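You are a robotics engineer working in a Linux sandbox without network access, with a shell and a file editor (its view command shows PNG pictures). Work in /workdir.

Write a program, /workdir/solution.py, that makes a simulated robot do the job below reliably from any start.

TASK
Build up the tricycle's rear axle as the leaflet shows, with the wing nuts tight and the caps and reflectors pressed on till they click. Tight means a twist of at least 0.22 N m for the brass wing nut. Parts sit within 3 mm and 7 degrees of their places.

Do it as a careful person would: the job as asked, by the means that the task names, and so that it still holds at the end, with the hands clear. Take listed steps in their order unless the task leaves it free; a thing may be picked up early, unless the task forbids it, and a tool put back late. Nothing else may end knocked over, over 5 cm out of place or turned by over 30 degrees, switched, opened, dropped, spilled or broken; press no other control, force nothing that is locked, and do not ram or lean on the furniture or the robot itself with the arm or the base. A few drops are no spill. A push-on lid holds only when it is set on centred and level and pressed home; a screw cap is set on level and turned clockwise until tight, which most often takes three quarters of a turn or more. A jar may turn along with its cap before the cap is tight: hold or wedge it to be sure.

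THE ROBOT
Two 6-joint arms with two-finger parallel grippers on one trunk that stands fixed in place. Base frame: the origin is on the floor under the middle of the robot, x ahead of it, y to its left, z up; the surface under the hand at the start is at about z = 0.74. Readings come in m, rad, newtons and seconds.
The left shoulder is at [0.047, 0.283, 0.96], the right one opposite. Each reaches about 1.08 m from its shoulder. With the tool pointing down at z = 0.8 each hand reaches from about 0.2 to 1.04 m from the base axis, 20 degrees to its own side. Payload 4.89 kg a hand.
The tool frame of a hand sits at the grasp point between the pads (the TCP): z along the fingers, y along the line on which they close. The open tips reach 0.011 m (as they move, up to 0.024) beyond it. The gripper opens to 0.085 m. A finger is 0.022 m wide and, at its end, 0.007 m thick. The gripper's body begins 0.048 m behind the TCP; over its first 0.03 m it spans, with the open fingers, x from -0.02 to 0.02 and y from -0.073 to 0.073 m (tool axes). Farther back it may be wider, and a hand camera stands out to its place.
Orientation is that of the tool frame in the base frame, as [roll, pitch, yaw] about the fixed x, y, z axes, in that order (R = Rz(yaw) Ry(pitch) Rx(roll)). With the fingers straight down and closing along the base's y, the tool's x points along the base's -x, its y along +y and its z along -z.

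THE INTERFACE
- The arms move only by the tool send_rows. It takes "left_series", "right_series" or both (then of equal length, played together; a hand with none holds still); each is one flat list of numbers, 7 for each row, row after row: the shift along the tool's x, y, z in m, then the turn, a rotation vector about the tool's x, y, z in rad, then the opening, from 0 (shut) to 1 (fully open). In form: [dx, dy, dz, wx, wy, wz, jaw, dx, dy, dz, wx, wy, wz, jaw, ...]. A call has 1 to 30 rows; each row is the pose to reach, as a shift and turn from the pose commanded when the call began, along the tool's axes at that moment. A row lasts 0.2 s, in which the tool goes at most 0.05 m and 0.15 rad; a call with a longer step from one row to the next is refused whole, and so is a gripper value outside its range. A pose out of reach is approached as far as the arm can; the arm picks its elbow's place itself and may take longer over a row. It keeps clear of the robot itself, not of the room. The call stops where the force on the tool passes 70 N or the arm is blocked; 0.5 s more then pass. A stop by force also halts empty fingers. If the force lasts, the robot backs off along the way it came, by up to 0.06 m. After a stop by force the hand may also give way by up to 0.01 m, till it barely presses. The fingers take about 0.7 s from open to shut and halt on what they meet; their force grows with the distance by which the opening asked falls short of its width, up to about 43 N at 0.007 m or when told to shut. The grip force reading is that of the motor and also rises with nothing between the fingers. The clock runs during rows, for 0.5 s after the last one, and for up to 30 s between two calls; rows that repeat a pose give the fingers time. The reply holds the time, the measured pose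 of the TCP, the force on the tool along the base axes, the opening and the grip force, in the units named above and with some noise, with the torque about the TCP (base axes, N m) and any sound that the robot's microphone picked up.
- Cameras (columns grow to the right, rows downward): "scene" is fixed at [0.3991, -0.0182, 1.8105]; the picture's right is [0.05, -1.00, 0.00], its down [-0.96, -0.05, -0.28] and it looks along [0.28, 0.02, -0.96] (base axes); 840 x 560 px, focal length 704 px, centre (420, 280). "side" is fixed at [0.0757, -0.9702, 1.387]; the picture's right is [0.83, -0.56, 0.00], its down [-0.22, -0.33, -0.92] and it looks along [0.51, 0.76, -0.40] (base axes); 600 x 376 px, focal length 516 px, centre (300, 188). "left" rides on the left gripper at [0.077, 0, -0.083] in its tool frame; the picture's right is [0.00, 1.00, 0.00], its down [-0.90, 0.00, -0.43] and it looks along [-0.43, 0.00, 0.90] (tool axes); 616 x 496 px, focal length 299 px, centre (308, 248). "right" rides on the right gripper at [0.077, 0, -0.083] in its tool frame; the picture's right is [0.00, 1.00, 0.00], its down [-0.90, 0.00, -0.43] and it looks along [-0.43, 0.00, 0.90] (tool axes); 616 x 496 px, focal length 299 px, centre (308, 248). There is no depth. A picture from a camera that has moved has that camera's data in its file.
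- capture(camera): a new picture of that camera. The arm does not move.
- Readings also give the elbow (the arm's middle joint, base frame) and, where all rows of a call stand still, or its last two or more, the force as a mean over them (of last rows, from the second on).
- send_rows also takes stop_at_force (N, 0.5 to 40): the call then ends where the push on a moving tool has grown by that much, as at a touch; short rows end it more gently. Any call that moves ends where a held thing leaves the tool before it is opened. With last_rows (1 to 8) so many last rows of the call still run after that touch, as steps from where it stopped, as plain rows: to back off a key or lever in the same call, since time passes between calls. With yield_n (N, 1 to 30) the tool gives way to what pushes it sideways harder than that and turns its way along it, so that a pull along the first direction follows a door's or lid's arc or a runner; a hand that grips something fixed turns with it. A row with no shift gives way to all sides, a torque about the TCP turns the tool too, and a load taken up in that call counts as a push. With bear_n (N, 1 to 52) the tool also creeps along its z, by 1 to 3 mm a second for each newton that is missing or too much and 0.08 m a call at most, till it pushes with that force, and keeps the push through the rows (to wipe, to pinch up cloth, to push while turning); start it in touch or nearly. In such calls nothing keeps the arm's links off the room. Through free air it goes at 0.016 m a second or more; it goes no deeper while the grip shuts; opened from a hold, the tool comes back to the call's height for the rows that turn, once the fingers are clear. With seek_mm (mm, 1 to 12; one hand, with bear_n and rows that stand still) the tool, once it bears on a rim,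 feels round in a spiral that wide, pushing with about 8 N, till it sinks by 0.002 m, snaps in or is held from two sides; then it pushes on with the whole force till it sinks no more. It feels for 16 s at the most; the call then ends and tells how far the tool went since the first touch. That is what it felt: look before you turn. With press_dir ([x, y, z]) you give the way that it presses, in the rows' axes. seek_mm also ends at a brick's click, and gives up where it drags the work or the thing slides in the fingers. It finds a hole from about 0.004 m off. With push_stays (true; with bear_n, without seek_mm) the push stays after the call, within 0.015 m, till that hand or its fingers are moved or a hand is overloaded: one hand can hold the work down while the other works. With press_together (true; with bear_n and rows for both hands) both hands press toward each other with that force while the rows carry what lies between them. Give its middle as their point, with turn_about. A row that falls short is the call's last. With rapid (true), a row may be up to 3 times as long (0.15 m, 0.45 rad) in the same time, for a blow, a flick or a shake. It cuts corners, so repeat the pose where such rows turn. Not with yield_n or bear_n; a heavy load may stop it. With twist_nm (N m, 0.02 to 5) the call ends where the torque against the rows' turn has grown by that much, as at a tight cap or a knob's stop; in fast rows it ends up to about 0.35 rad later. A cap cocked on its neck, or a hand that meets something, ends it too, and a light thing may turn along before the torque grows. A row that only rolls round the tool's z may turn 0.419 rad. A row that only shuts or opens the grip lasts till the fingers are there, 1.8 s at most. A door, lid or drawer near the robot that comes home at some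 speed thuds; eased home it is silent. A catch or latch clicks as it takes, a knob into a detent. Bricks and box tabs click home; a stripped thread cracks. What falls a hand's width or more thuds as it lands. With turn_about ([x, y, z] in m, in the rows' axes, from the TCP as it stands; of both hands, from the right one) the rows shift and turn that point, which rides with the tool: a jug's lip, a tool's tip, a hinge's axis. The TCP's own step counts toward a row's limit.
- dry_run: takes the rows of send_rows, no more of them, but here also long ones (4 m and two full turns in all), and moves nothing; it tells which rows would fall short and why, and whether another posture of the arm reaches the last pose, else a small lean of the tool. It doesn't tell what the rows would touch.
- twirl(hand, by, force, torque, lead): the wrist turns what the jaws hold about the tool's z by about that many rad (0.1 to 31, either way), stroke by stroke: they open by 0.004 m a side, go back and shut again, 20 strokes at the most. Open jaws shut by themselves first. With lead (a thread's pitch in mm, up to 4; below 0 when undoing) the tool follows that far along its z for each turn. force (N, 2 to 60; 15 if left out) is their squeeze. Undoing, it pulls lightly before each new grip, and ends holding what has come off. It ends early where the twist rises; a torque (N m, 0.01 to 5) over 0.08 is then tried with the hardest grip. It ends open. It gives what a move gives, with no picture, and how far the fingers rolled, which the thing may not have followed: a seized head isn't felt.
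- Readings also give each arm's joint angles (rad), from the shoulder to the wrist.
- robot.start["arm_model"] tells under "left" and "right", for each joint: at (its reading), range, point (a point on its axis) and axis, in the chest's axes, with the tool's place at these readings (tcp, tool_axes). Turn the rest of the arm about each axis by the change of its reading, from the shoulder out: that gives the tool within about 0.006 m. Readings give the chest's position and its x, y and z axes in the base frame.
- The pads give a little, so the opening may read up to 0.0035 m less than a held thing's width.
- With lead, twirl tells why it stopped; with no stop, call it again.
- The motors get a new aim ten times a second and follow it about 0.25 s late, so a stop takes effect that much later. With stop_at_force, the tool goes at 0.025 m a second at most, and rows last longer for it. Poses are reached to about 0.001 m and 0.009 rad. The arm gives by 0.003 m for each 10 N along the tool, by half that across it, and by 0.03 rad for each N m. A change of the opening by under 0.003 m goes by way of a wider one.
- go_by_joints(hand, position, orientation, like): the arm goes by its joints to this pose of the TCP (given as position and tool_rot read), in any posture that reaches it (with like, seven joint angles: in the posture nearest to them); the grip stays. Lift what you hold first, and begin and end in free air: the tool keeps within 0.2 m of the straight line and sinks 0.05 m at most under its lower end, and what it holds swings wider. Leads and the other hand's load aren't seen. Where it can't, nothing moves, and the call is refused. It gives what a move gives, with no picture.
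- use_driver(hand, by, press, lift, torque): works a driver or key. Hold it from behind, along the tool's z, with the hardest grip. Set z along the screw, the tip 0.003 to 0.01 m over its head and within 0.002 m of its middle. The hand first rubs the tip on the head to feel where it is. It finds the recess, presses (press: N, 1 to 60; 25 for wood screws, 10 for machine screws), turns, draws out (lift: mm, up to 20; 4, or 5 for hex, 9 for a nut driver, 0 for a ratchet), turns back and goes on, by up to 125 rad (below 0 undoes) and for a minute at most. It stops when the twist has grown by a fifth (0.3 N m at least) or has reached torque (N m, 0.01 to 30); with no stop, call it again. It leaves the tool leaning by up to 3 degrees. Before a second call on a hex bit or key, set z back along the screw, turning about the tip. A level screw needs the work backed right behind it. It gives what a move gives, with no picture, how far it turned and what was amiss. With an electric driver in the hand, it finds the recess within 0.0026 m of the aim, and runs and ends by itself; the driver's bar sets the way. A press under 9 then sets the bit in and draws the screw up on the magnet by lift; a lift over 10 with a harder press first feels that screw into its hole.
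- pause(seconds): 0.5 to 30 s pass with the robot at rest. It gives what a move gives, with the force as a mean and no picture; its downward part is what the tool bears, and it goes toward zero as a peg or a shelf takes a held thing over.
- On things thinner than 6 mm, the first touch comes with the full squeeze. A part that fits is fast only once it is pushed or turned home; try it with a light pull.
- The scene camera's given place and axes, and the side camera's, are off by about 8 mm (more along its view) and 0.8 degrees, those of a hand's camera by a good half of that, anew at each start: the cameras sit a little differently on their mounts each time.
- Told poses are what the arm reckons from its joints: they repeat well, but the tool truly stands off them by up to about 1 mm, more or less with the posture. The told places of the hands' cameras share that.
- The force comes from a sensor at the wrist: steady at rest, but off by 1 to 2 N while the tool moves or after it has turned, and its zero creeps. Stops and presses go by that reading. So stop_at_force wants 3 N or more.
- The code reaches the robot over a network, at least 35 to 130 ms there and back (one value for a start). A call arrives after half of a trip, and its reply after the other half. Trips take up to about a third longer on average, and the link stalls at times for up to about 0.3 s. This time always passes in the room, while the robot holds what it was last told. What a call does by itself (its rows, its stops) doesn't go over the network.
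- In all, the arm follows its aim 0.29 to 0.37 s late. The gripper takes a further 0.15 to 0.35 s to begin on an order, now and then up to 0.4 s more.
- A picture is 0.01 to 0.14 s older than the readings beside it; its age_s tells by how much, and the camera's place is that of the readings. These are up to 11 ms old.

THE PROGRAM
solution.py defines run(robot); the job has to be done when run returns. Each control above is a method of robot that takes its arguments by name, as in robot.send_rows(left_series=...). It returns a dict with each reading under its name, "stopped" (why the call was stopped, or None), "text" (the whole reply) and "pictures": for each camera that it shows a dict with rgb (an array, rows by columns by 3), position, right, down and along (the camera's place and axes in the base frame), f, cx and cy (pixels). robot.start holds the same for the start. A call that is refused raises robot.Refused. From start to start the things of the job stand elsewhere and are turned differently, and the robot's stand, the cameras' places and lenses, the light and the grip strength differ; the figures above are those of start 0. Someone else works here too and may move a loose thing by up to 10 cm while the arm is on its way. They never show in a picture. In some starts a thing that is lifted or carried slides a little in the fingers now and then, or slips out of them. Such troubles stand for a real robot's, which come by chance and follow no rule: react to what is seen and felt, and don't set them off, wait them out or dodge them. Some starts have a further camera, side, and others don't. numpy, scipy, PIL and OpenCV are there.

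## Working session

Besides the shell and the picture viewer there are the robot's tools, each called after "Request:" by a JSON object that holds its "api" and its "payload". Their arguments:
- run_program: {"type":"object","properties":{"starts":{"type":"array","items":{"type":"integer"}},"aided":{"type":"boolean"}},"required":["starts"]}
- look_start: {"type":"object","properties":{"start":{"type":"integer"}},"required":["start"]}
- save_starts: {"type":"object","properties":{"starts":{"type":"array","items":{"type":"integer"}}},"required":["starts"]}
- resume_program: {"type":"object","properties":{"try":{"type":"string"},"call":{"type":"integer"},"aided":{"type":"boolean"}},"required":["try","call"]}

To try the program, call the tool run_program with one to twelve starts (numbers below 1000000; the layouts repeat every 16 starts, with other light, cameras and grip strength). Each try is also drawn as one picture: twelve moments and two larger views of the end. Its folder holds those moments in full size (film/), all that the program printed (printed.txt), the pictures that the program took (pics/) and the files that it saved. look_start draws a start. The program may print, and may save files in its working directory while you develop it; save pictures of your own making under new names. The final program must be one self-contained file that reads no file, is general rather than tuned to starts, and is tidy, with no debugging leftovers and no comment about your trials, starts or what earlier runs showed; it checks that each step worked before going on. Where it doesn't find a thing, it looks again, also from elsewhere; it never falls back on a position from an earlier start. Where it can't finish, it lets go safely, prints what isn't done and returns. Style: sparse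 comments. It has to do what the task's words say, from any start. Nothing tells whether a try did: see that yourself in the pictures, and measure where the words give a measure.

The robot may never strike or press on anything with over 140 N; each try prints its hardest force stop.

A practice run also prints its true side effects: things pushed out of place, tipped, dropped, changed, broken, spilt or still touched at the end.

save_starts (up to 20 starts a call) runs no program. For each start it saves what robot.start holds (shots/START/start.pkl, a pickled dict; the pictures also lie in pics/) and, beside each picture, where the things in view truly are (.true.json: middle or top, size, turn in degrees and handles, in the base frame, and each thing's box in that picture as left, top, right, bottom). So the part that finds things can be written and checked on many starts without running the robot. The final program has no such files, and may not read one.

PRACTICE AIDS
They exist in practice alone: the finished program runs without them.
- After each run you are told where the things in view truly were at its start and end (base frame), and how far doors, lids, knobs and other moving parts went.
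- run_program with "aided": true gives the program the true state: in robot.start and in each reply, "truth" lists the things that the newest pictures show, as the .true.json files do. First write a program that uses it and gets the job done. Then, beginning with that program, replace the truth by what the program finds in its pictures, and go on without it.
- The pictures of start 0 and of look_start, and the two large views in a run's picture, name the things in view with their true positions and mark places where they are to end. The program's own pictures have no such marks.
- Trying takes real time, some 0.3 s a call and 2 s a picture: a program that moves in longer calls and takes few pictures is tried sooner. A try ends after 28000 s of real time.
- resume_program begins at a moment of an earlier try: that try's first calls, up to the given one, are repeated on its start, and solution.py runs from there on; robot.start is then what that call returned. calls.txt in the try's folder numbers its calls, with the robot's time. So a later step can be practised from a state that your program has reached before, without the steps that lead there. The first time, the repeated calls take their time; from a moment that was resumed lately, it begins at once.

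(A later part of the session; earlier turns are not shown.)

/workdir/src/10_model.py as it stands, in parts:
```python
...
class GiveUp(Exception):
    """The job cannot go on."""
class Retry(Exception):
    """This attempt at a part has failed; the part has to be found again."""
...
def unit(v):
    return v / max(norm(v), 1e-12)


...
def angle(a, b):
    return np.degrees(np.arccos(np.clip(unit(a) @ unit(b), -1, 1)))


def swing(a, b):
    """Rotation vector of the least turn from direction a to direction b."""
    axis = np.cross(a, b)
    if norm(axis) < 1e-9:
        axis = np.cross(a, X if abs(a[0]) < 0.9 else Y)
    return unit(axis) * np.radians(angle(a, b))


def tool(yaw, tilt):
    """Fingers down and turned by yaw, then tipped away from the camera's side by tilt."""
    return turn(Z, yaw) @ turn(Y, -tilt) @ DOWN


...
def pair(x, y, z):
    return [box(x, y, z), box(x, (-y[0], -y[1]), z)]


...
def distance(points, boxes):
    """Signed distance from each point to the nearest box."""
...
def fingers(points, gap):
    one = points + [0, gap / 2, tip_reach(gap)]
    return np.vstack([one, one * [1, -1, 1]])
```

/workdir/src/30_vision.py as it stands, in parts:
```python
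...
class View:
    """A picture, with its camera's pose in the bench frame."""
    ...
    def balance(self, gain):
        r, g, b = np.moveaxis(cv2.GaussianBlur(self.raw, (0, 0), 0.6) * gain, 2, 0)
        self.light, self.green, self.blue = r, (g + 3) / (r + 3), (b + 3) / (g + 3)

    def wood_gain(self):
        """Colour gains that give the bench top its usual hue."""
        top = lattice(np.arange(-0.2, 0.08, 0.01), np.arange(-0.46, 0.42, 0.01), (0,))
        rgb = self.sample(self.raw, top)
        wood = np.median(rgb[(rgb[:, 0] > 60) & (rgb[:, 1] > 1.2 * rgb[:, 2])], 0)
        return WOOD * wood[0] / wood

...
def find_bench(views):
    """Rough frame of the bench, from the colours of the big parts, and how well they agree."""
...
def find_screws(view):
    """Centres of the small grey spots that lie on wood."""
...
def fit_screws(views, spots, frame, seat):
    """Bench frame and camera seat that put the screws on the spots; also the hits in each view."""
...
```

```bash
cd /workdir && cat > src/50_hand.py <<'EOF'


# ---------------------------------------------------------------- one arm

CAMERA = mm(77, 0, -83)
CAMERA_AXIS = unit(np.array([-0.43, 0, 0.9]))
UPPER_ARM, FOREARM, WRIST_ASIDE, WRIST_AHEAD, HAND_LENGTH = 0.425, 0.392, 0.134, 0.1, 0.242
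ROLL_LIMIT = np.radians(168)


class Hand:
    def __init__(self, robot, name, side, frame, obstacles):
        self.robot, self.name, self.side, self.obstacles = robot, name, side, obstacles
        self.seat, self.gain = np.zeros(6), 1.0
        self.load = None
        self.heard = ''
        self.reply = robot.start
        self.set_frame(frame)
        self.opening = min(self.gap, OPEN)

    def set_frame(self, frame):
        start = self.robot.start
        self.frame, self.back = frame, exp(-Z * frame[3])
        shoulder = np.add(start['chest position'], start['arm_model'][self.name]['point'][0])
        self.shoulder = self.back @ (shoulder - frame[:3])
        self.read(self.reply)

    def read(self, reply):
        def reading(key):
            return np.array(reply[f'{self.name}_{key}'])

        self.reply, self.stopped = reply, reply['stopped']
        self.p = self.back @ (reading('position') - self.frame[:3])
        self.R = self.back @ Rotation.from_euler('xyz', reading('tool_rot')).as_matrix()
        self.force = self.back @ reading('contact_force')
        self.torque = self.back @ reading('wrist_torque')
        self.gap = float(reading('finger_gap'))
        self.heard += ' '.join(line for line in reply['text'].split('\n') if line.startswith('heard'))

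    def look(self):
        picture = self.robot.capture(camera=self.name)['pictures'][self.name]
        return View(picture, self.frame, self.seat, self.gain)

    # -- what the arm can do

    def wrist(self, p, pointing):
        """The wrist's centre, the normal of the arm's plane and the axis of the middle wrist joint."""
        centre = p - HAND_LENGTH * pointing
        x, y, _ = centre - self.shoulder
        heading = np.arctan2(y, x) + self.side * np.arcsin(min(1, WRIST_ASIDE / np.hypot(x, y)))
        inward = self.side * np.array([np.sin(heading), -np.cos(heading), 0])
        return centre, inward, -self.side * unit(np.cross(pointing, inward))

    def roll(self, p, R):
        ahead = self.wrist(p, R[:, 2])[2]
        return np.arctan2(ahead @ R[:, 1], -ahead @ R[:, 0])

    def spare_reach(self, p, R):
        """How much farther the arm could stretch; below zero if it cannot take this pose."""
        centre, inward, ahead = self.wrist(p, R[:, 2])
        if abs(inward @ R[:, 2]) > 0.95 or ahead @ R[:, 0] > -np.cos(ROLL_LIMIT):
            return -1.0
        return UPPER_ARM + FOREARM - 0.0008 - norm(centre - WRIST_AHEAD * ahead - WRIST_ASIDE * inward - self.shoulder)

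    def clearance(self, p, R, gap, boxes, load=None):
        centre, inward, ahead = self.wrist(p, R[:, 2])
        root = centre - WRIST_AHEAD * ahead - WRIST_ASIDE * inward
        links = np.vstack([centre + np.outer([0, -0.05, -0.11], ahead), root + np.outer([0.07, -0.01], inward),
                           root + np.outer([0.07, 0.14], unit(self.shoulder - root))])
        groups = [(fingers(PAD, gap), 0), (fingers(KNUCKLE, gap), 0.002), (BODY, 0.005)]
        if load is not None:
            groups.append((load, 0))
        groups = [(points @ R.T + p, margin) for points, margin in groups] + [(links, 0.06)]
        margins = np.concatenate([np.full(len(points), margin) for points, margin in groups])
        return (distance(np.vstack([points for points, _ in groups]), boxes) - margins).min()

    def leg(self, start, end):
        """Poses along a straight line, a row apart, with the wrist rolling the way it is free to."""
        lean = [swing(-Z, R[:, 2]) for _, R in (start, end)]
        roll = [self.roll(*start), self.roll(*end)]

        def pose(t):
            p = start[0] + t * (end[0] - start[0])
            z = exp(lean[0] + t * (lean[1] - lean[0])) @ -Z
            x = exp(z * (roll[0] + t * (roll[1] - roll[0]))) @ -self.wrist(p, z)[2]
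            return p, np.c_[x, np.cross(z, x), z]

        ts = np.linspace(0, 1, 25)
        coarse = [pose(t) for t in ts]
        steps = [max(norm(b[0] - a[0]) / 0.045, norm(log(a[1].T @ b[1])) / 0.13, 1e-6)
                 for a, b in zip(coarse, coarse[1:])]
        along = np.r_[0, np.cumsum(steps)]
        return [pose(t) for t in np.interp(np.linspace(0, along[-1], int(along[-1]) + 2)[1:], along, ts)]

    def route(self, p, R, gap):
        """The lowest way up, across and down that keeps clear of everything."""
        boxes, ends = self.obstacles(), [(self.p, self.R), (p, R)]

        def room(pose):
            return self.clearance(*pose, gap, boxes, self.load)

        def raised(p, R, height, back):
            p = np.r_[p[:2], max(p[2], height)]
            home = unit((self.shoulder - p) * [1, 1, 0])
            steps = [p + home * d for d in back + np.arange(0, 0.3, 0.005)]
            return next((q for q in steps if self.spare_reach(q, R) > 0), steps[-1]), R

        needs = [min(0.015, room(pose) - 0.002) for pose in ends]
        for back, height in itertools.product((0, 0.06), (0, 0.1, 0.13, 0.16, 0.19, 0.22, 0.25, 0.3, 0.36)):
            a, b = [raised(*pose, height, back) for pose in ends]
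            poses = []
            for start, end, need in ((ends[0], a, needs[0]), (a, b, 0.015), (b, ends[1], needs[1])):
                if norm(start[0] - end[0]) < 1e-6 and start is not a:
                    continue
                leg = self.leg(start, end)
                between = [(u[0] + t * (v[0] - u[0]), v[1]) for u, v in zip([start] + leg, leg) for t in (0.33, 0.67, 1)]
                if not all(self.spare_reach(*pose) > 0 and room(pose) > need for pose in between):
                    break
                poses += leg + leg[-1:]
            else:
                return poses
        raise Retry(f'the {self.name} hand has no clear way')

    # -- moving

    def play(self, rows, **options):
        """Rows of (position, orientation, opening), taken from where the tool stands now."""
        origin = self.p, self.R
        for i in range(0, len(rows), 30):
            series = [np.r_[origin[1].T @ (p - origin[0]), log(origin[1].T @ R), np.clip(opening / OPEN, 0, 1)]
                      for p, R, opening in rows[i:i + 30]]
            *origin, self.opening = rows[i:i + 30][-1]
            self.read(self.robot.send_rows(**{f'{self.name}_series': np.ravel(series).tolist()}, **options))
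            if self.stopped:
                break

    def travel(self, p, R, opening=None):
        opening = self.opening if opening is None else opening
        self.play([(*pose, opening) for pose in self.route(p, R, opening or self.gap)])

    def move(self, p, R=None, step=0.02, **options):
        """In a straight line."""
        spin = np.zeros(3) if R is None else log(self.R.T @ R)
        n = int(max(norm(p - self.p) / step, norm(spin) / 0.13)) + 1
        rows = [(self.p + (p - self.p) * k / n, self.R @ exp(spin * k / n), self.opening) for k in range(1, n + 1)]
        self.play(rows if options else rows + rows[-1:], **options)

    def set_opening(self, opening):
        self.play([(self.p, self.R, opening)] * 2)

    def eye_pose(self, target, R, reach):
        return target - R @ (CAMERA + CAMERA_AXIS * reach), R

    def park(self):
        spot = mm(-260, self.side * 490, 280)
        if norm(self.p - spot) > 0.02:
            self.travel(spot, tool(-self.side * 60, 10))

    def calibrate(self):
        s, views, spots = self.side, [], []
        stations = [((-110, 300), 0, 25, 0.27), ((-110, 260), 85, 15, 0.23), ((-130, 260), 0, -25, 0.22),
                    ((-60, 150), -45, 25, 0.25), ((-130, 220), -95, 15, 0.2),
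                    ((-130, 290), 40, 0, 0.2), ((-130, 290), -50, -15, 0.2), ((-140, 240), 0, 35, 0.2)]
        for (x, y), yaw, tilt, reach in stations:
            p, R = self.eye_pose(mm(x, s * y, 10), tool(s * yaw, tilt), reach)
            for _ in range(20):
                if self.spare_reach(p, R) < 0.01:
                    p = p - 0.015 * X
                elif self.clearance(p, R, OPEN, self.obstacles()) < 0.03:
                    p = p + 0.015 * Z
            self.travel(p, R, OPEN)
            view = self.look()
            if not views:
                self.gain = view.wood_gain()
                view.balance(self.gain)
            views.append(view)
            spots.append(find_screws(view))
            if len(views) >= 5:
                frame, seat, hits = fit_screws(views, spots, self.frame, self.seat)
                if (hits >= 3).sum() >= 5:
                    self.seat = seat
                    return self.set_frame(frame)
        raise GiveUp(f'the {self.name} camera does not find the screws of the fixtures')
EOF
cat > dev/rec.py <<'EOF'

import pickle, time, json
np.set_printoptions(precision=2, suppress=True, linewidth=170)
_look, _shots = Hand.look, []
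def _saving_look(self):
    import inspect
    v = _look(self)
    who = [f.function for f in inspect.stack()[1:4]]
    _shots.append(dict(n=len(_shots), hand=self.name, who=who, tag=getattr(self, 'tag', ''), p=self.p, R=self.R, gap=self.gap, frame=self.frame, seat=self.seat, gain=self.gain,
                       told=v.told, q=self.reply[self.name + '_joint angles'], t=self.reply['t']))
    pickle.dump(_shots, open('shots.pkl', 'wb'))
    return v
Hand.look = _saving_look
EOF
cat > dev/e8.py <<'EOF'
SECOND = [(-204,-14),(-30,-228),(-15,-420),(-130,-150),(-59,-130),(-78,-166),(-40,-267),(165,-255),(-12,-180),(-185,-427),(-215,-380),(-197,-451),(26,-430),(5,-162),(-94,-146),(-41,-220)]
FIRST = [(21,-188),(19,-155),(178,-261),(-81,-145),(-214,-304),(54,-209),(-97,-214),(-178,-434),(-70,-428),(-151,-231),(154,-280),(18,-425),(-111,-442),(-48,-126),(-63,-198),(-143,-327)]
def run(robot):
    T = robot.start['truth']
    O = next(np.array(t['centre']) - mm(-158, -270, 21) for t in T if 'reflector' in t['name'])
    n1 = next(np.array(t['centre']) - O for t in T if 'nut' in t['name'])
    k = int(np.argmin([norm(mm(*f) - n1[:2]) for f in FIRST]))
    frame, score = find_bench([View(robot.start['pictures'][c]) for c in ('scene', 'left', 'right')])
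    boxes = FIXTURES + pair((-22, 122), (338, 362), (0, 152)) + [box((-224, 80), (-480, 420), (0, 50))]
    H = [Hand(robot, n, s, frame, lambda: boxes) for n, s in (('left', 1), ('right', -1))]
    for A in H:
        try: A.calibrate()
        except GiveUp as e: print(e)
        print(A.name, (A.frame - np.r_[O, 0]) * 1e3, A.seat * 1e3, len(_shots), A.reply['t'])
        if A.side > 0: A.park()
    A.tag = 'survey'
    A.travel(mm(-120, -300, 280), tool(0, 8), OPEN); A.look()
    for i, c in enumerate((FIRST[k], SECOND[k])):
        c = mm(*c, 12); A.tag = f'nut{i}'
        cands = []
        for yaw, tilt in itertools.product(range(-120, 121, 30), (-15, 0, 15, 30)):
            for d in (0.18, 0.23, 0.3):
                p, R = A.eye_pose(c, tool(yaw, tilt), d); o = p + R @ CAMERA
                if A.spare_reach(p, R) > 0.005 and A.clearance(p, R, OPEN, boxes) > 0.016 and distance(c + np.outer(np.linspace(0.2, 1, 20), o - c), boxes[:-1]).min() > 0.012:
                    cands.append((p, R, unit(o - c), d)); break
        done = []
        for j in range(3):
            p, R, u, d = min(cands, key=lambda v: v[3] * 200 + norm(log(A.R.T @ v[1])) * 12 + 0.3 * angle(v[2], Z) - min([angle(v[2], w) for w in done] + [45]) * 1.5)
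            done.append(u); A.travel(p, R); A.look()
    print(A.reply['t'])
    if k == 0:
        p, R = mm(-100, -200, 150), tool(90, -15)
        A.travel(p, R)
        for j in range(10):
            print((A.p - p) * 1e3, log(A.R @ R.T) * 1e3); A.move(p, R if j < 5 else None)
        for j in range(5):
            print((A.p - p) * 1e3, log(A.R @ R.T) * 1e3); A.move(A.p + Y * 0.002 * (j > 1))
EOF
cat src/*.py dev/rec.py dev/e8.py > solution.py
```

```text
(no output)
```

Request:
{"api": "run_program", "payload": {"starts": [16,19], "aided": true}}

```text
start 16: the program ran to its end; ended at 84 s after 53 calls; force stops 0; side effects: none; picture: runs/010_start16/film.png
truly, at the start (base frame, m): axle spacer middle [0.643, 0.08, 0.757], turned 0.0 degrees; axle washer middle [0.643, 0.13, 0.763], turned 0.0 degrees; axle washer middle [0.643, 0.17, 0.763], turned 0.0 degrees; repainted wheel middle [0.85, 0.39, 0.82], turned 0.0 degrees; linch pin middle [0.7, -0.235, 0.772], turned -90.0 degrees; axle spacer middle [0.643, 0.0, 0.757], turned 0.0 degrees; axle washer middle [0.643, -0.05, 0.763], turned 0.0 degrees; axle washer middle [0.643, -0.09, 0.763], turned 0.0 degrees; repainted wheel middle [0.85, -0.31, 0.82], turned 0.0 degrees; linch pin middle [0.7, -0.335, 0.772], turned -90.0 degrees; rubber tread middle [0.66, 0.365, 0.764], turned -90.0 degrees; axle cap middle [0.643, 0.219, 0.762], turned 0.0 degrees; tail reflector middle [0.642, -0.23, 0.761], turned -90.0 degrees; brass wing nut middle [0.821, -0.148, 0.751], turned 147.0 degrees; axle cap middle [0.643, -0.14, 0.762], turned 0.0 degrees; tail reflector middle [0.642, -0.34, 0.761], turned -90.0 degrees
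truly, at the end (base frame, m): axle spacer middle [0.643, 0.08, 0.757], turned 0.0 degrees; axle washer middle [0.643, 0.13, 0.763], turned 0.0 degrees; axle washer middle [0.643, 0.17, 0.763], turned 0.0 degrees; repainted wheel middle [0.85, 0.39, 0.82], turned 0.0 degrees; linch pin middle [0.7, -0.235, 0.772], turned -90.0 degrees; axle spacer middle [0.643, 0.0, 0.757], turned 0.0 degrees; axle washer middle [0.643, -0.05, 0.763], turned 0.0 degrees; axle washer middle [0.643, -0.09, 0.763], turned 0.0 degrees; repainted wheel middle [0.85, -0.31, 0.82], turned 0.0 degrees; rubber tread middle [0.66, 0.365, 0.764], turned -90.0 degrees; axle cap middle [0.643, 0.219, 0.762], turned 0.0 degrees; tail reflector middle [0.642, -0.23, 0.761], turned -90.0 degrees; brass wing nut middle [0.821, -0.148, 0.751], turned 147.0 degrees; axle cap middle [0.643, -0.14, 0.762], turned 0.0 degrees; tail reflector middle [0.642, -0.34, 0.761], turned -90.0 degrees; brass wing nut middle [0.596, 0.026, 0.751], turned 51.0 degrees
  results = [sum_labels(input * grids[dir].astype(float), labels, index) / normalizer
left [-0.96 -0.87  0.3  -3.71] [ 2.29  3.89 -1.3  -2.69 -4.   -1.88] 6 21.4
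right [-0.4  -0.22  0.48  0.84] [ 0.63 -0.64  4.78  4.22  1.61  3.95] 11 40.3
63.3
[-0.27 -0.69 -0.38] [-2.19  3.47 -4.97]
[ 0.13  1.01 -0.08] [-2.2   1.53  3.55]
[-0.37 -0.39 -0.38] [ 1.81 -7.33  4.92]
[-0.27 -0.49  0.92] [ 6.81  5.4  -4.47]
[ 0.63  0.11 -0.18] [-1.2   1.54 -4.45]
[ 0.63  0.11 -0.18] [-1.2   1.54  3.55]
[-0.27 -0.29 -0.28] [-1.2   1.54  3.55]
[-0.27 -0.29 -0.28] [-1.2   1.54  3.55]
[0.23 1.11 0.72] [-1.2   1.54  3.55]
[-0.27 -0.39 -0.58] [-1.2   1.54  3.55]
[-0.27 -0.39 -0.58] [-1.2   1.54  3.55]
[-0.27 -0.39 -0.58] [-1.2   1.54  3.55]
[-0.27 -0.39 -0.58] [-1.2   1.54  3.55]
[-0.27  2.11 -0.18] [-1.2   1.54  3.55]
[ 0.43  3.51 -0.08] [-1.2   1.54  3.55]

start 19: the program ran to its end; ended at 65 s after 38 calls; force stops 0; side effects: none; picture: runs/010_start19/film.png
truly, at the start (base frame, m): axle spacer middle [0.743, 0.18, 0.757], turned 0.0 degrees; axle washer middle [0.743, 0.23, 0.763], turned 0.0 degrees; axle washer middle [0.743, 0.27, 0.763], turned 0.0 degrees; repainted wheel middle [0.95, 0.49, 0.82], turned 0.0 degrees; linch pin middle [0.8, -0.135, 0.772], turned -90.0 degrees; axle spacer middle [0.743, 0.1, 0.757], turned 0.0 degrees; axle washer middle [0.743, 0.05, 0.763], turned 0.0 degrees; axle washer middle [0.743, 0.01, 0.763], turned 0.0 degrees; repainted wheel middle [0.95, -0.21, 0.82], turned 0.0 degrees; linch pin middle [0.8, -0.235, 0.772], turned -90.0 degrees; rubber tread middle [0.76, 0.465, 0.764], turned -90.0 degrees; axle cap middle [0.743, 0.319, 0.762], turned 0.0 degrees; tail reflector middle [0.742, -0.13, 0.761], turned -90.0 degrees; brass wing nut middle [0.819, -0.005, 0.751], turned -106.0 degrees; axle cap middle [0.743, -0.04, 0.762], turned 0.0 degrees; tail reflector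 middle [0.742, -0.24, 0.761], turned -90.0 degrees
truly, at the end (base frame, m): axle spacer middle [0.743, 0.18, 0.757], turned 0.0 degrees; axle washer middle [0.743, 0.23, 0.763], turned 0.0 degrees; axle washer middle [0.743, 0.27, 0.763], turned 0.0 degrees; repainted wheel middle [0.95, 0.49, 0.82], turned 0.0 degrees; linch pin middle [0.8, -0.135, 0.772], turned -90.0 degrees; axle spacer middle [0.743, 0.1, 0.757], turned 0.0 degrees; axle washer middle [0.743, 0.05, 0.763], turned 0.0 degrees; axle washer middle [0.743, 0.01, 0.763], turned 0.0 degrees; repainted wheel middle [0.95, -0.21, 0.82], turned 0.0 degrees; linch pin middle [0.8, -0.235, 0.772], turned -90.0 degrees; rubber tread middle [0.76, 0.465, 0.764], turned -90.0 degrees; axle cap middle [0.743, 0.319, 0.762], turned 0.0 degrees; tail reflector middle [0.742, -0.13, 0.761], turned -90.0 degrees; brass wing nut middle [0.819, -0.005, 0.751], turned -106.0 degrees; axle cap middle [0.743, -0.04, 0.762], turned 0.0 degrees; tail reflector middle [0.742, -0.24, 0.761], turned -90.0 degrees
left [-0.15 -0.82 -0.42 -0.34] [ 1.27 -1.75  9.14 -2.36  4.03  1.58] 6 20.5
right [ 0.53 -0.45  1.03 -0.61] [ 0.92  2.7   3.   -1.82  6.9  -8.25] 11 38.6
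64.7
```

```bash
cd /workdir && ls -la . src dev && wc -l src/* dev/*.py
```

```text
.:
total 64
drwxr-xr-x  9 agent agent  4096 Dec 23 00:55 .
drwxr-xr-x 22 root  root   4096 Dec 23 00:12 ..
drwxr-xr-x  2 agent agent  4096 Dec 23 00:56 dev
drwxr-xr-x  2 agent agent  4096 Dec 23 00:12 pics
drwxr-xr-x 12 agent agent  4096 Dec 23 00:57 runs
drwxr-xr-x 18 agent agent  4096 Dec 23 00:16 shots
-rw-r--r--  1 agent agent 23603 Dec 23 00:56 solution.py
drwxr-xr-x  2 agent agent  4096 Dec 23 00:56 src
drwxr-xr-x  3 agent agent  4096 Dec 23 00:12 start0
drwxr-xr-x  2 agent agent  4096 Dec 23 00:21 v

dev:
total 100
drwxr-xr-x 2 agent agent 4096 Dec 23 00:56 .
drwxr-xr-x 9 agent agent 4096 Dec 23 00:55 ..
-rw-r--r-- 1 agent agent 3190 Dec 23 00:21 ba.py
-rw-r--r-- 1 agent agent 4064 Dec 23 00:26 base.py
-rw-r--r-- 1 agent agent 1562 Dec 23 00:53 c1.py
-rw-r--r-- 1 agent agent  668 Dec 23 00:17 e1.py
-rw-r--r-- 1 agent agent 1812 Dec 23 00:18 e2.py
-rw-r--r-- 1 agent agent 1443 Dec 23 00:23 e3.py
-rw-r--r-- 1 agent agent  696 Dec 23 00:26 e4.py
-rw-r--r-- 1 agent agent 2166 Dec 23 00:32 e5.py
-rw-r--r-- 1 agent agent 1271 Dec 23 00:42 e6.py
-rw-r--r-- 1 agent agent 1101 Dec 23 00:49 e7.py
-rw-r--r-- 1 agent agent 2405 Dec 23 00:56 e8.py
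-rw-r--r-- 1 agent agent  192 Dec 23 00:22 he6.npy
-rw-r--r-- 1 agent agent  192 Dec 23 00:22 he8.npy
-rw-r--r-- 1 agent agent  529 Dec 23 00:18 k1.py
-rw-r--r-- 1 agent agent  567 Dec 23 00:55 lib.py
-rw-r--r-- 1 agent agent 2401 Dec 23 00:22 m1.py
-rw-r--r-- 1 agent agent 1444 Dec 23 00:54 m2.py
-rw-r--r-- 1 agent agent  786 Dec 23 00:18 mont.py
-rw-r--r-- 1 agent agent 2170 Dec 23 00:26 ov.py
-rw-r--r-- 1 agent agent 1157 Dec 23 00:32 ov2.py
-rw-r--r-- 1 agent agent  599 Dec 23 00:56 rec.py
-rw-r--r-- 1 agent agent 2811 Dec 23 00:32 sk.py
-rw-r--r-- 1 agent agent  517 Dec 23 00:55 t1.py

src:
total 36
drwxr-xr-x 2 agent agent 4096 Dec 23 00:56 .
drwxr-xr-x 9 agent agent 4096 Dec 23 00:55 ..
-rw-r--r-- 1 agent agent 5574 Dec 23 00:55 10_model.py
-rw-r--r-- 1 agent agent 6237 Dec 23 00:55 30_vision.py
-rw-r--r-- 1 agent agent 8788 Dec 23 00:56 50_hand.py
  161 src/10_model.py
  139 src/30_vision.py
  183 src/50_hand.py
   65 dev/ba.py
   92 dev/base.py
   28 dev/c1.py
   15 dev/e1.py
   35 dev/e2.py
   28 dev/e3.py
   11 dev/e4.py
   39 dev/e5.py
   24 dev/e6.py
   23 dev/e7.py
   37 dev/e8.py
   12 dev/k1.py
    9 dev/lib.py
   36 dev/m1.py
   17 dev/m2.py
   17 dev/mont.py
   31 dev/ov.py
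   16 dev/ov2.py
   13 dev/rec.py
   60 dev/sk.py
    9 dev/t1.py
 1100 total
```

```bash
cd /workdir && cat src/10_model.py src/30_vision.py
```

```text
"""Builds up the tricycle's rear axle in the order of the leaflet.

All planning is in the bench frame: its origin is on the bench top under the middle of the
axle stand, x points away from the robot and y runs along the axle. Each hand finds that
frame, and its own camera's seat, from the screws that hold the fixtures down.
"""
import itertools

import cv2
import numpy as np
from scipy import ndimage
from scipy.optimize import least_squares
from scipy.spatial.transform import Rotation

X, Y, Z = np.eye(3)
DOWN = np.diag([-1.0, 1.0, -1.0])
OPEN = 0.085
norm = np.linalg.norm


class GiveUp(Exception):
    """The job cannot go on."""


class Retry(Exception):
    """This attempt at a part has failed; the part has to be found again."""


def mm(*values):
    return np.array(values, float) / 1000


def unit(v):
    return v / max(norm(v), 1e-12)


def exp(w):
    return cv2.Rodrigues(np.asarray(w, float))[0]


def log(R):
    return Rotation.from_matrix(R).as_rotvec()


def turn(axis, degrees):
    return exp(axis * np.radians(degrees))


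def angle(a, b):
    return np.degrees(np.arccos(np.clip(unit(a) @ unit(b), -1, 1)))


def swing(a, b):
    """Rotation vector of the least turn from direction a to direction b."""
    axis = np.cross(a, b)
    if norm(axis) < 1e-9:
        axis = np.cross(a, X if abs(a[0]) < 0.9 else Y)
    return unit(axis) * np.radians(angle(a, b))


def tool(yaw, tilt):
    """Fingers down and turned by yaw, then tipped away from the camera's side by tilt."""
    return turn(Z, yaw) @ turn(Y, -tilt) @ DOWN


def lattice(*axes):
    return np.array(list(itertools.product(*axes)), float)


def box(x, y, z):
    return mm(sorted(x), sorted(y), sorted(z)).T


def pair(x, y, z):
    return [box(x, y, z), box(x, (-y[0], -y[1]), z)]


# ---------------------------------------------------------------- the work station

AXLE = mm(-3, 0, 100)
AXLE_END = 0.175
BENCH = box((-224, 290), (-1500, 428), (-45, 0))
SCREWS = np.vstack([
    lattice((-176, -84), (-403, -247), (9,)),
    lattice((-176, -138), (-203, 203), (9,)),
    lattice((-3, 103), (-379, -321, 321, 379), (9,)),
    lattice((-174, -106), (249, 401), (9,)),
    lattice((-58, 58), (-73, 73), (12,))]) / 1000
FIXTURES = [
    BENCH,
    box((290, 400), (-1500, 1000), (-45, 1000)),
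    box((-182, -132), (-210, 210), (0, 8)),
    box((-182, -78), (-410, -240), (0, 8)),
    box((-180, -100), (242, 408), (0, 8)),
    box((-160, -120), (285, 365), (8, 21)),
    box((-109, -91), (-284, -266), (8, 30)),
    box((-109, -91), (-384, -366), (8, 30)),
    box((-167, -149), (-276, -264), (8, 13)),
    box((-167, -149), (-386, -374), (8, 13)),
    *pair((-168, -146), (32, 48), (8, 12)),
    *pair((-166, -148), (84, 96), (8, 13)),
    *pair((-166, -148), (124, 136), (8, 13)),
    *pair((-170, -144), (172, 188), (8, 12)),
    *pair((-10, 110), (315, 385), (0, 8)),
    *pair((12, 88), (329, 371), (8, 32)),
    *pair((2, 98), (339, 361), (8, 20)),
    box((-65, 65), (-80, 80), (0, 11)),
    box((-35, 35), (-55, 55), (11, 90)),
    box((-53, 47), (-85, 85), (88, 118)),
    *pair((-65, -53), (42, 54), (96, 108)),
    *pair((-7, 1), (54, 62), (118, 132)),
    box((-8, 2), (-175, 175), (95, 105)),
    # the leaflet on its block
    box((88, 290), (-215, 215), (0, 82)),
    *[box((94 + 11 * k, 290), (-213, 213), (80 + 20 * k, 100 + 20 * k)) for k in range(14)],
    # the seat post, saddle and leaflet of the next job
    box((-139, -104), (-638, -480), (0, 5)),
    box((-104, 80), (-575, -545), (0, 5)),
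    box((-59, -34), (-573, -548), (0, 85)),
    box((-142, 100), (-1000, -668), (0, 60)),
    *[box((80 + 33 * k, 290), (-1100, -620), (60 * k, 60 + 60 * k)) for k in range(5)]]


def distance(points, boxes):
    """Signed distance from each point to the nearest box."""
    points, boxes = np.atleast_2d(points).astype(np.float32), np.asarray(boxes, np.float32)
    near = ((boxes[:, 0] < points.max(0) + 0.09) & (boxes[:, 1] > points.min(0) - 0.09)).all(1)
    if not near.any():
        return np.full(len(points), 0.09)
    d = [np.maximum(boxes[near, 0, i] - points[:, i, None], points[:, i, None] - boxes[near, 1, i])
         for i in range(3)]
    outside = np.sqrt(sum(np.maximum(e, 0) ** 2 for e in d))
    return (outside + np.minimum(np.maximum(np.maximum(d[0], d[1]), d[2]), 0)).min(1)


# ---------------------------------------------------------------- the gripper's shape

def tip_reach(gap):
    """How far the fingertips stand out beyond the TCP at this opening."""
    return np.sqrt(0.05715 ** 2 - (gap / 2 - 0.0047) ** 2) - 0.0328


def rings(profile, n=24):
    """Points of a body turned about z, from (radius, z) in mm."""
    t = np.linspace(0, 2 * np.pi, n, endpoint=False)
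    return np.vstack([np.c_[r * np.cos(t), r * np.sin(t), np.full(n, z)] for r, z in profile]) / 1000


PAD = lattice((-11, -5.5, 0, 5.5, 11), (0, 7), (0, -5, -10, -16)) / 1000
KNUCKLE = np.vstack([lattice((-11, 0, 11), (0, 12), (-22, -30, -38)),
                     lattice((-14, 0, 14), (0, 15, 30), (-42, -55))]) / 1000
BODY = np.vstack([lattice((-20, 0, 20), (-70, -55, -40, -20, 0, 20, 40, 55, 70), (-62, -80)) / 1000,
                  lattice((-19, 0, 19), (-50, -25, 0, 25, 50), (-48,)) / 1000,
                  lattice((-56, -35), (-18, 0, 18), (-84, -105, -126)) / 1000,
                  lattice((62, 80, 98), (-16, 0, 16), (-81, -98, -115)) / 1000,
                  rings([(40, z) for z in (-100, -125, -150, -175, -200)], 12)])


def fingers(points, gap):
    one = points + [0, gap / 2, tip_reach(gap)]
    return np.vstack([one, one * [1, -1, 1]])


# ---------------------------------------------------------------- seeing

WOOD = np.array([1.0, 0.74, 0.46], np.float32)


def ramp(value, zero, one):
    return np.clip((value - zero) / (one - zero), 0, 1)


class View:
    """A picture, with its camera's pose in the bench frame."""

    def __init__(self, picture, frame=np.zeros(4), seat=np.zeros(6), gain=1.0):
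        self.raw = picture['rgb'].astype(np.float32)
        axes = np.array([picture['right'], picture['down'], picture['along']]).T
        self.told = np.array(picture['position']), Rotation.from_matrix(axes).as_matrix()
        self.f = picture['f']
        self.centre = np.array([picture['cx'], picture['cy']]) - 0.5
        self.size = np.array(self.raw.shape[1::-1])
        self.place(frame, seat)
        self.balance(gain)

    def place(self, frame, seat):
        """frame: the bench's x, y, z and yaw in the base frame; seat: the camera's shift and turn."""
        o, R = self.told
        back = exp(-Z * frame[3])
        self.o, self.R = back @ (o + R @ seat[:3] - frame[:3]), back @ R @ exp(seat[3:])

    def balance(self, gain):
        r, g, b = np.moveaxis(cv2.GaussianBlur(self.raw, (0, 0), 0.6) * gain, 2, 0)
        self.light, self.green, self.blue = r, (g + 3) / (r + 3), (b + 3) / (g + 3)

    def wood_gain(self):
        """Colour gains that give the bench top its usual hue."""
        top = lattice(np.arange(-0.2, 0.08, 0.01), np.arange(-0.46, 0.42, 0.01), (0,))
        rgb = self.sample(self.raw, top)
        wood = np.median(rgb[(rgb[:, 0] > 60) & (rgb[:, 1] > 1.2 * rgb[:, 2])], 0)
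        return WOOD * wood[0] / wood

    def project(self, points):
        c = (points - self.o) @ self.R
        return c[..., :2] / np.maximum(c[..., 2:], 1e-3) * self.f + self.centre

    def shows(self, uv, border=0):
        return ((uv >= border) & (uv <= self.size - 1 - border)).all(-1)

    def sample(self, image, points):
        uv = np.round(self.project(points)).astype(int)
        inside = self.shows(uv)
        uv[~inside] = 0
        values = image[uv[..., 1], uv[..., 0]]
        values[~inside] = 0
        return values

    def on_level(self, uv, z):
        ray = self.R @ np.r_[(np.asarray(uv) - self.centre) / self.f, 1]
        return self.o + ray * (z - self.o[2]) / min(ray[2], -1e-3)


def find_bench(views):
    """Rough frame of the bench, from the colours of the big parts, and how well they agree."""
    marks = [
        (lambda v: (v.green < 0.5) & (v.blue > 0.6) & (v.light > 50),
         lattice((-45, -20, 15, 40), range(-77, 78, 22), (118,))),
        (lambda v: v.green > 0.55,
         np.vstack([lattice((-45, -20, 15, 40), (-100, 100), (118,)),
                    lattice((-70, 58), range(-77, 78, 22), (110,))])),
        (lambda v: (v.green > 0.8) & (v.blue > 0.8) & (v.light < 100),
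         np.vstack([lattice((-160, -120), (260, 300, 350, 390), (27,)),
                    lattice((20, 50, 80), (-350, 350), (146,))])),
        (lambda v: (v.green < 0.6) & (v.blue < 0.45),
         lattice((-158,), (-388, -380, -372, -278, -270, -262), (28,)))]
    maps = [[cv2.GaussianBlur(test(v).astype(np.float32), (0, 0), 3) for v in views] for test, _ in marks]

    def best(xs, ys, yaws):
        origins, found = lattice(xs, ys, (0.74,)), []
        for yaw in yaws:
            score = 0
            for (_, points), images in zip(marks, maps):
                points = origins[:, None] + points / 1000 @ exp(Z * yaw).T
                seen = np.array([v.sample(image, points) for v, image in zip(views, images)])
                score += (seen.max(0) + seen.mean(0)).mean(1) / (2 * len(marks))
            found.append((np.r_[origins[score.argmax()], yaw], score.max()))
        return max(found, key=lambda f: f[1])

    (x, y, _, yaw), _ = best(np.arange(0.55, 1.1, 0.012), np.arange(-0.35, 0.45, 0.012), np.arange(-0.4, 0.41, 0.05))
    fine = np.arange(-0.015, 0.0151, 0.003)
    return best(x + fine, y + fine, yaw + 3 * fine)


def find_screws(view):
    """Centres of the small grey spots that lie on wood."""
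    grey = view.green * view.blue
    labels, _ = ndimage.label(grey > 0.78)
    spots = []
    for i, (rows, cols) in enumerate(ndimage.find_objects(labels), 1):
        corner = np.array([cols.start, rows.start]) - 5
        if not view.shows(np.array([corner, [cols.stop + 5, rows.stop + 5]])).all():
            continue
        patch = np.s_[rows.start - 5:rows.stop + 5, cols.start - 5:cols.stop + 5]
        spot = labels[patch] == i
        if not 7 <= spot.sum() <= 500:
            continue
        inner = ndimage.binary_dilation(spot, iterations=2)
        around = grey[patch][ndimage.binary_dilation(inner, iterations=2) & ~inner]
        if around.max() < 0.76 and around.min() > 0.3:
            weight = ramp(grey[patch], np.median(around) + 0.1, 0.95) * inner
            spots.append(corner + ndimage.center_of_mass(weight)[::-1])
    return np.reshape(spots, (-1, 2))


def fit_screws(views, spots, frame, seat):
    """Bench frame and camera seat that put the screws on the spots; also the hits in each view."""
    def place(v):
        for view in views:
            view.place(v[:4], v[4:])

    def offsets():
        return [(k, j, uv, (view.on_level(uv, screw[2]) - screw)[:2])
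                for k, view in enumerate(views) for uv in spots[k] for j, screw in enumerate(SCREWS)]

    def misfit(v):
        place(v)
        return np.r_[np.ravel([views[k].project(SCREWS[j]) - uv for k, j, uv, _ in hits]),
                     (v[2] - 0.74) / 0.02, v[4:7] / 0.02, v[7:] / 0.04]

    v = np.r_[frame, seat]
    place(v)
    shifts = np.array([d for *_, d in offsets() if norm(d) < 0.035] + [np.zeros(2)])
    votes = np.exp(-(norm(shifts[:, None] - shifts, axis=2) / 0.007) ** 2).sum(1)
    v[:3] += exp(Z * v[3]) @ np.r_[shifts[votes.argmax()], 0]
    for radius, scale in ((0.016, 3.0), (0.006, 1.0), (0.003, 0.5)):
        place(v)
        hits = [hit for hit in offsets() if norm(hit[3]) < radius]
        v = least_squares(misfit, v, loss='soft_l1', f_scale=scale, x_scale=1e-3).x
    errors = norm(misfit(v)[:-7].reshape(-1, 2), axis=1)
    return v[:4], v[4:], np.bincount([h[0] for h, e in zip(hits, errors) if e < 1.5], minlength=len(views))
```

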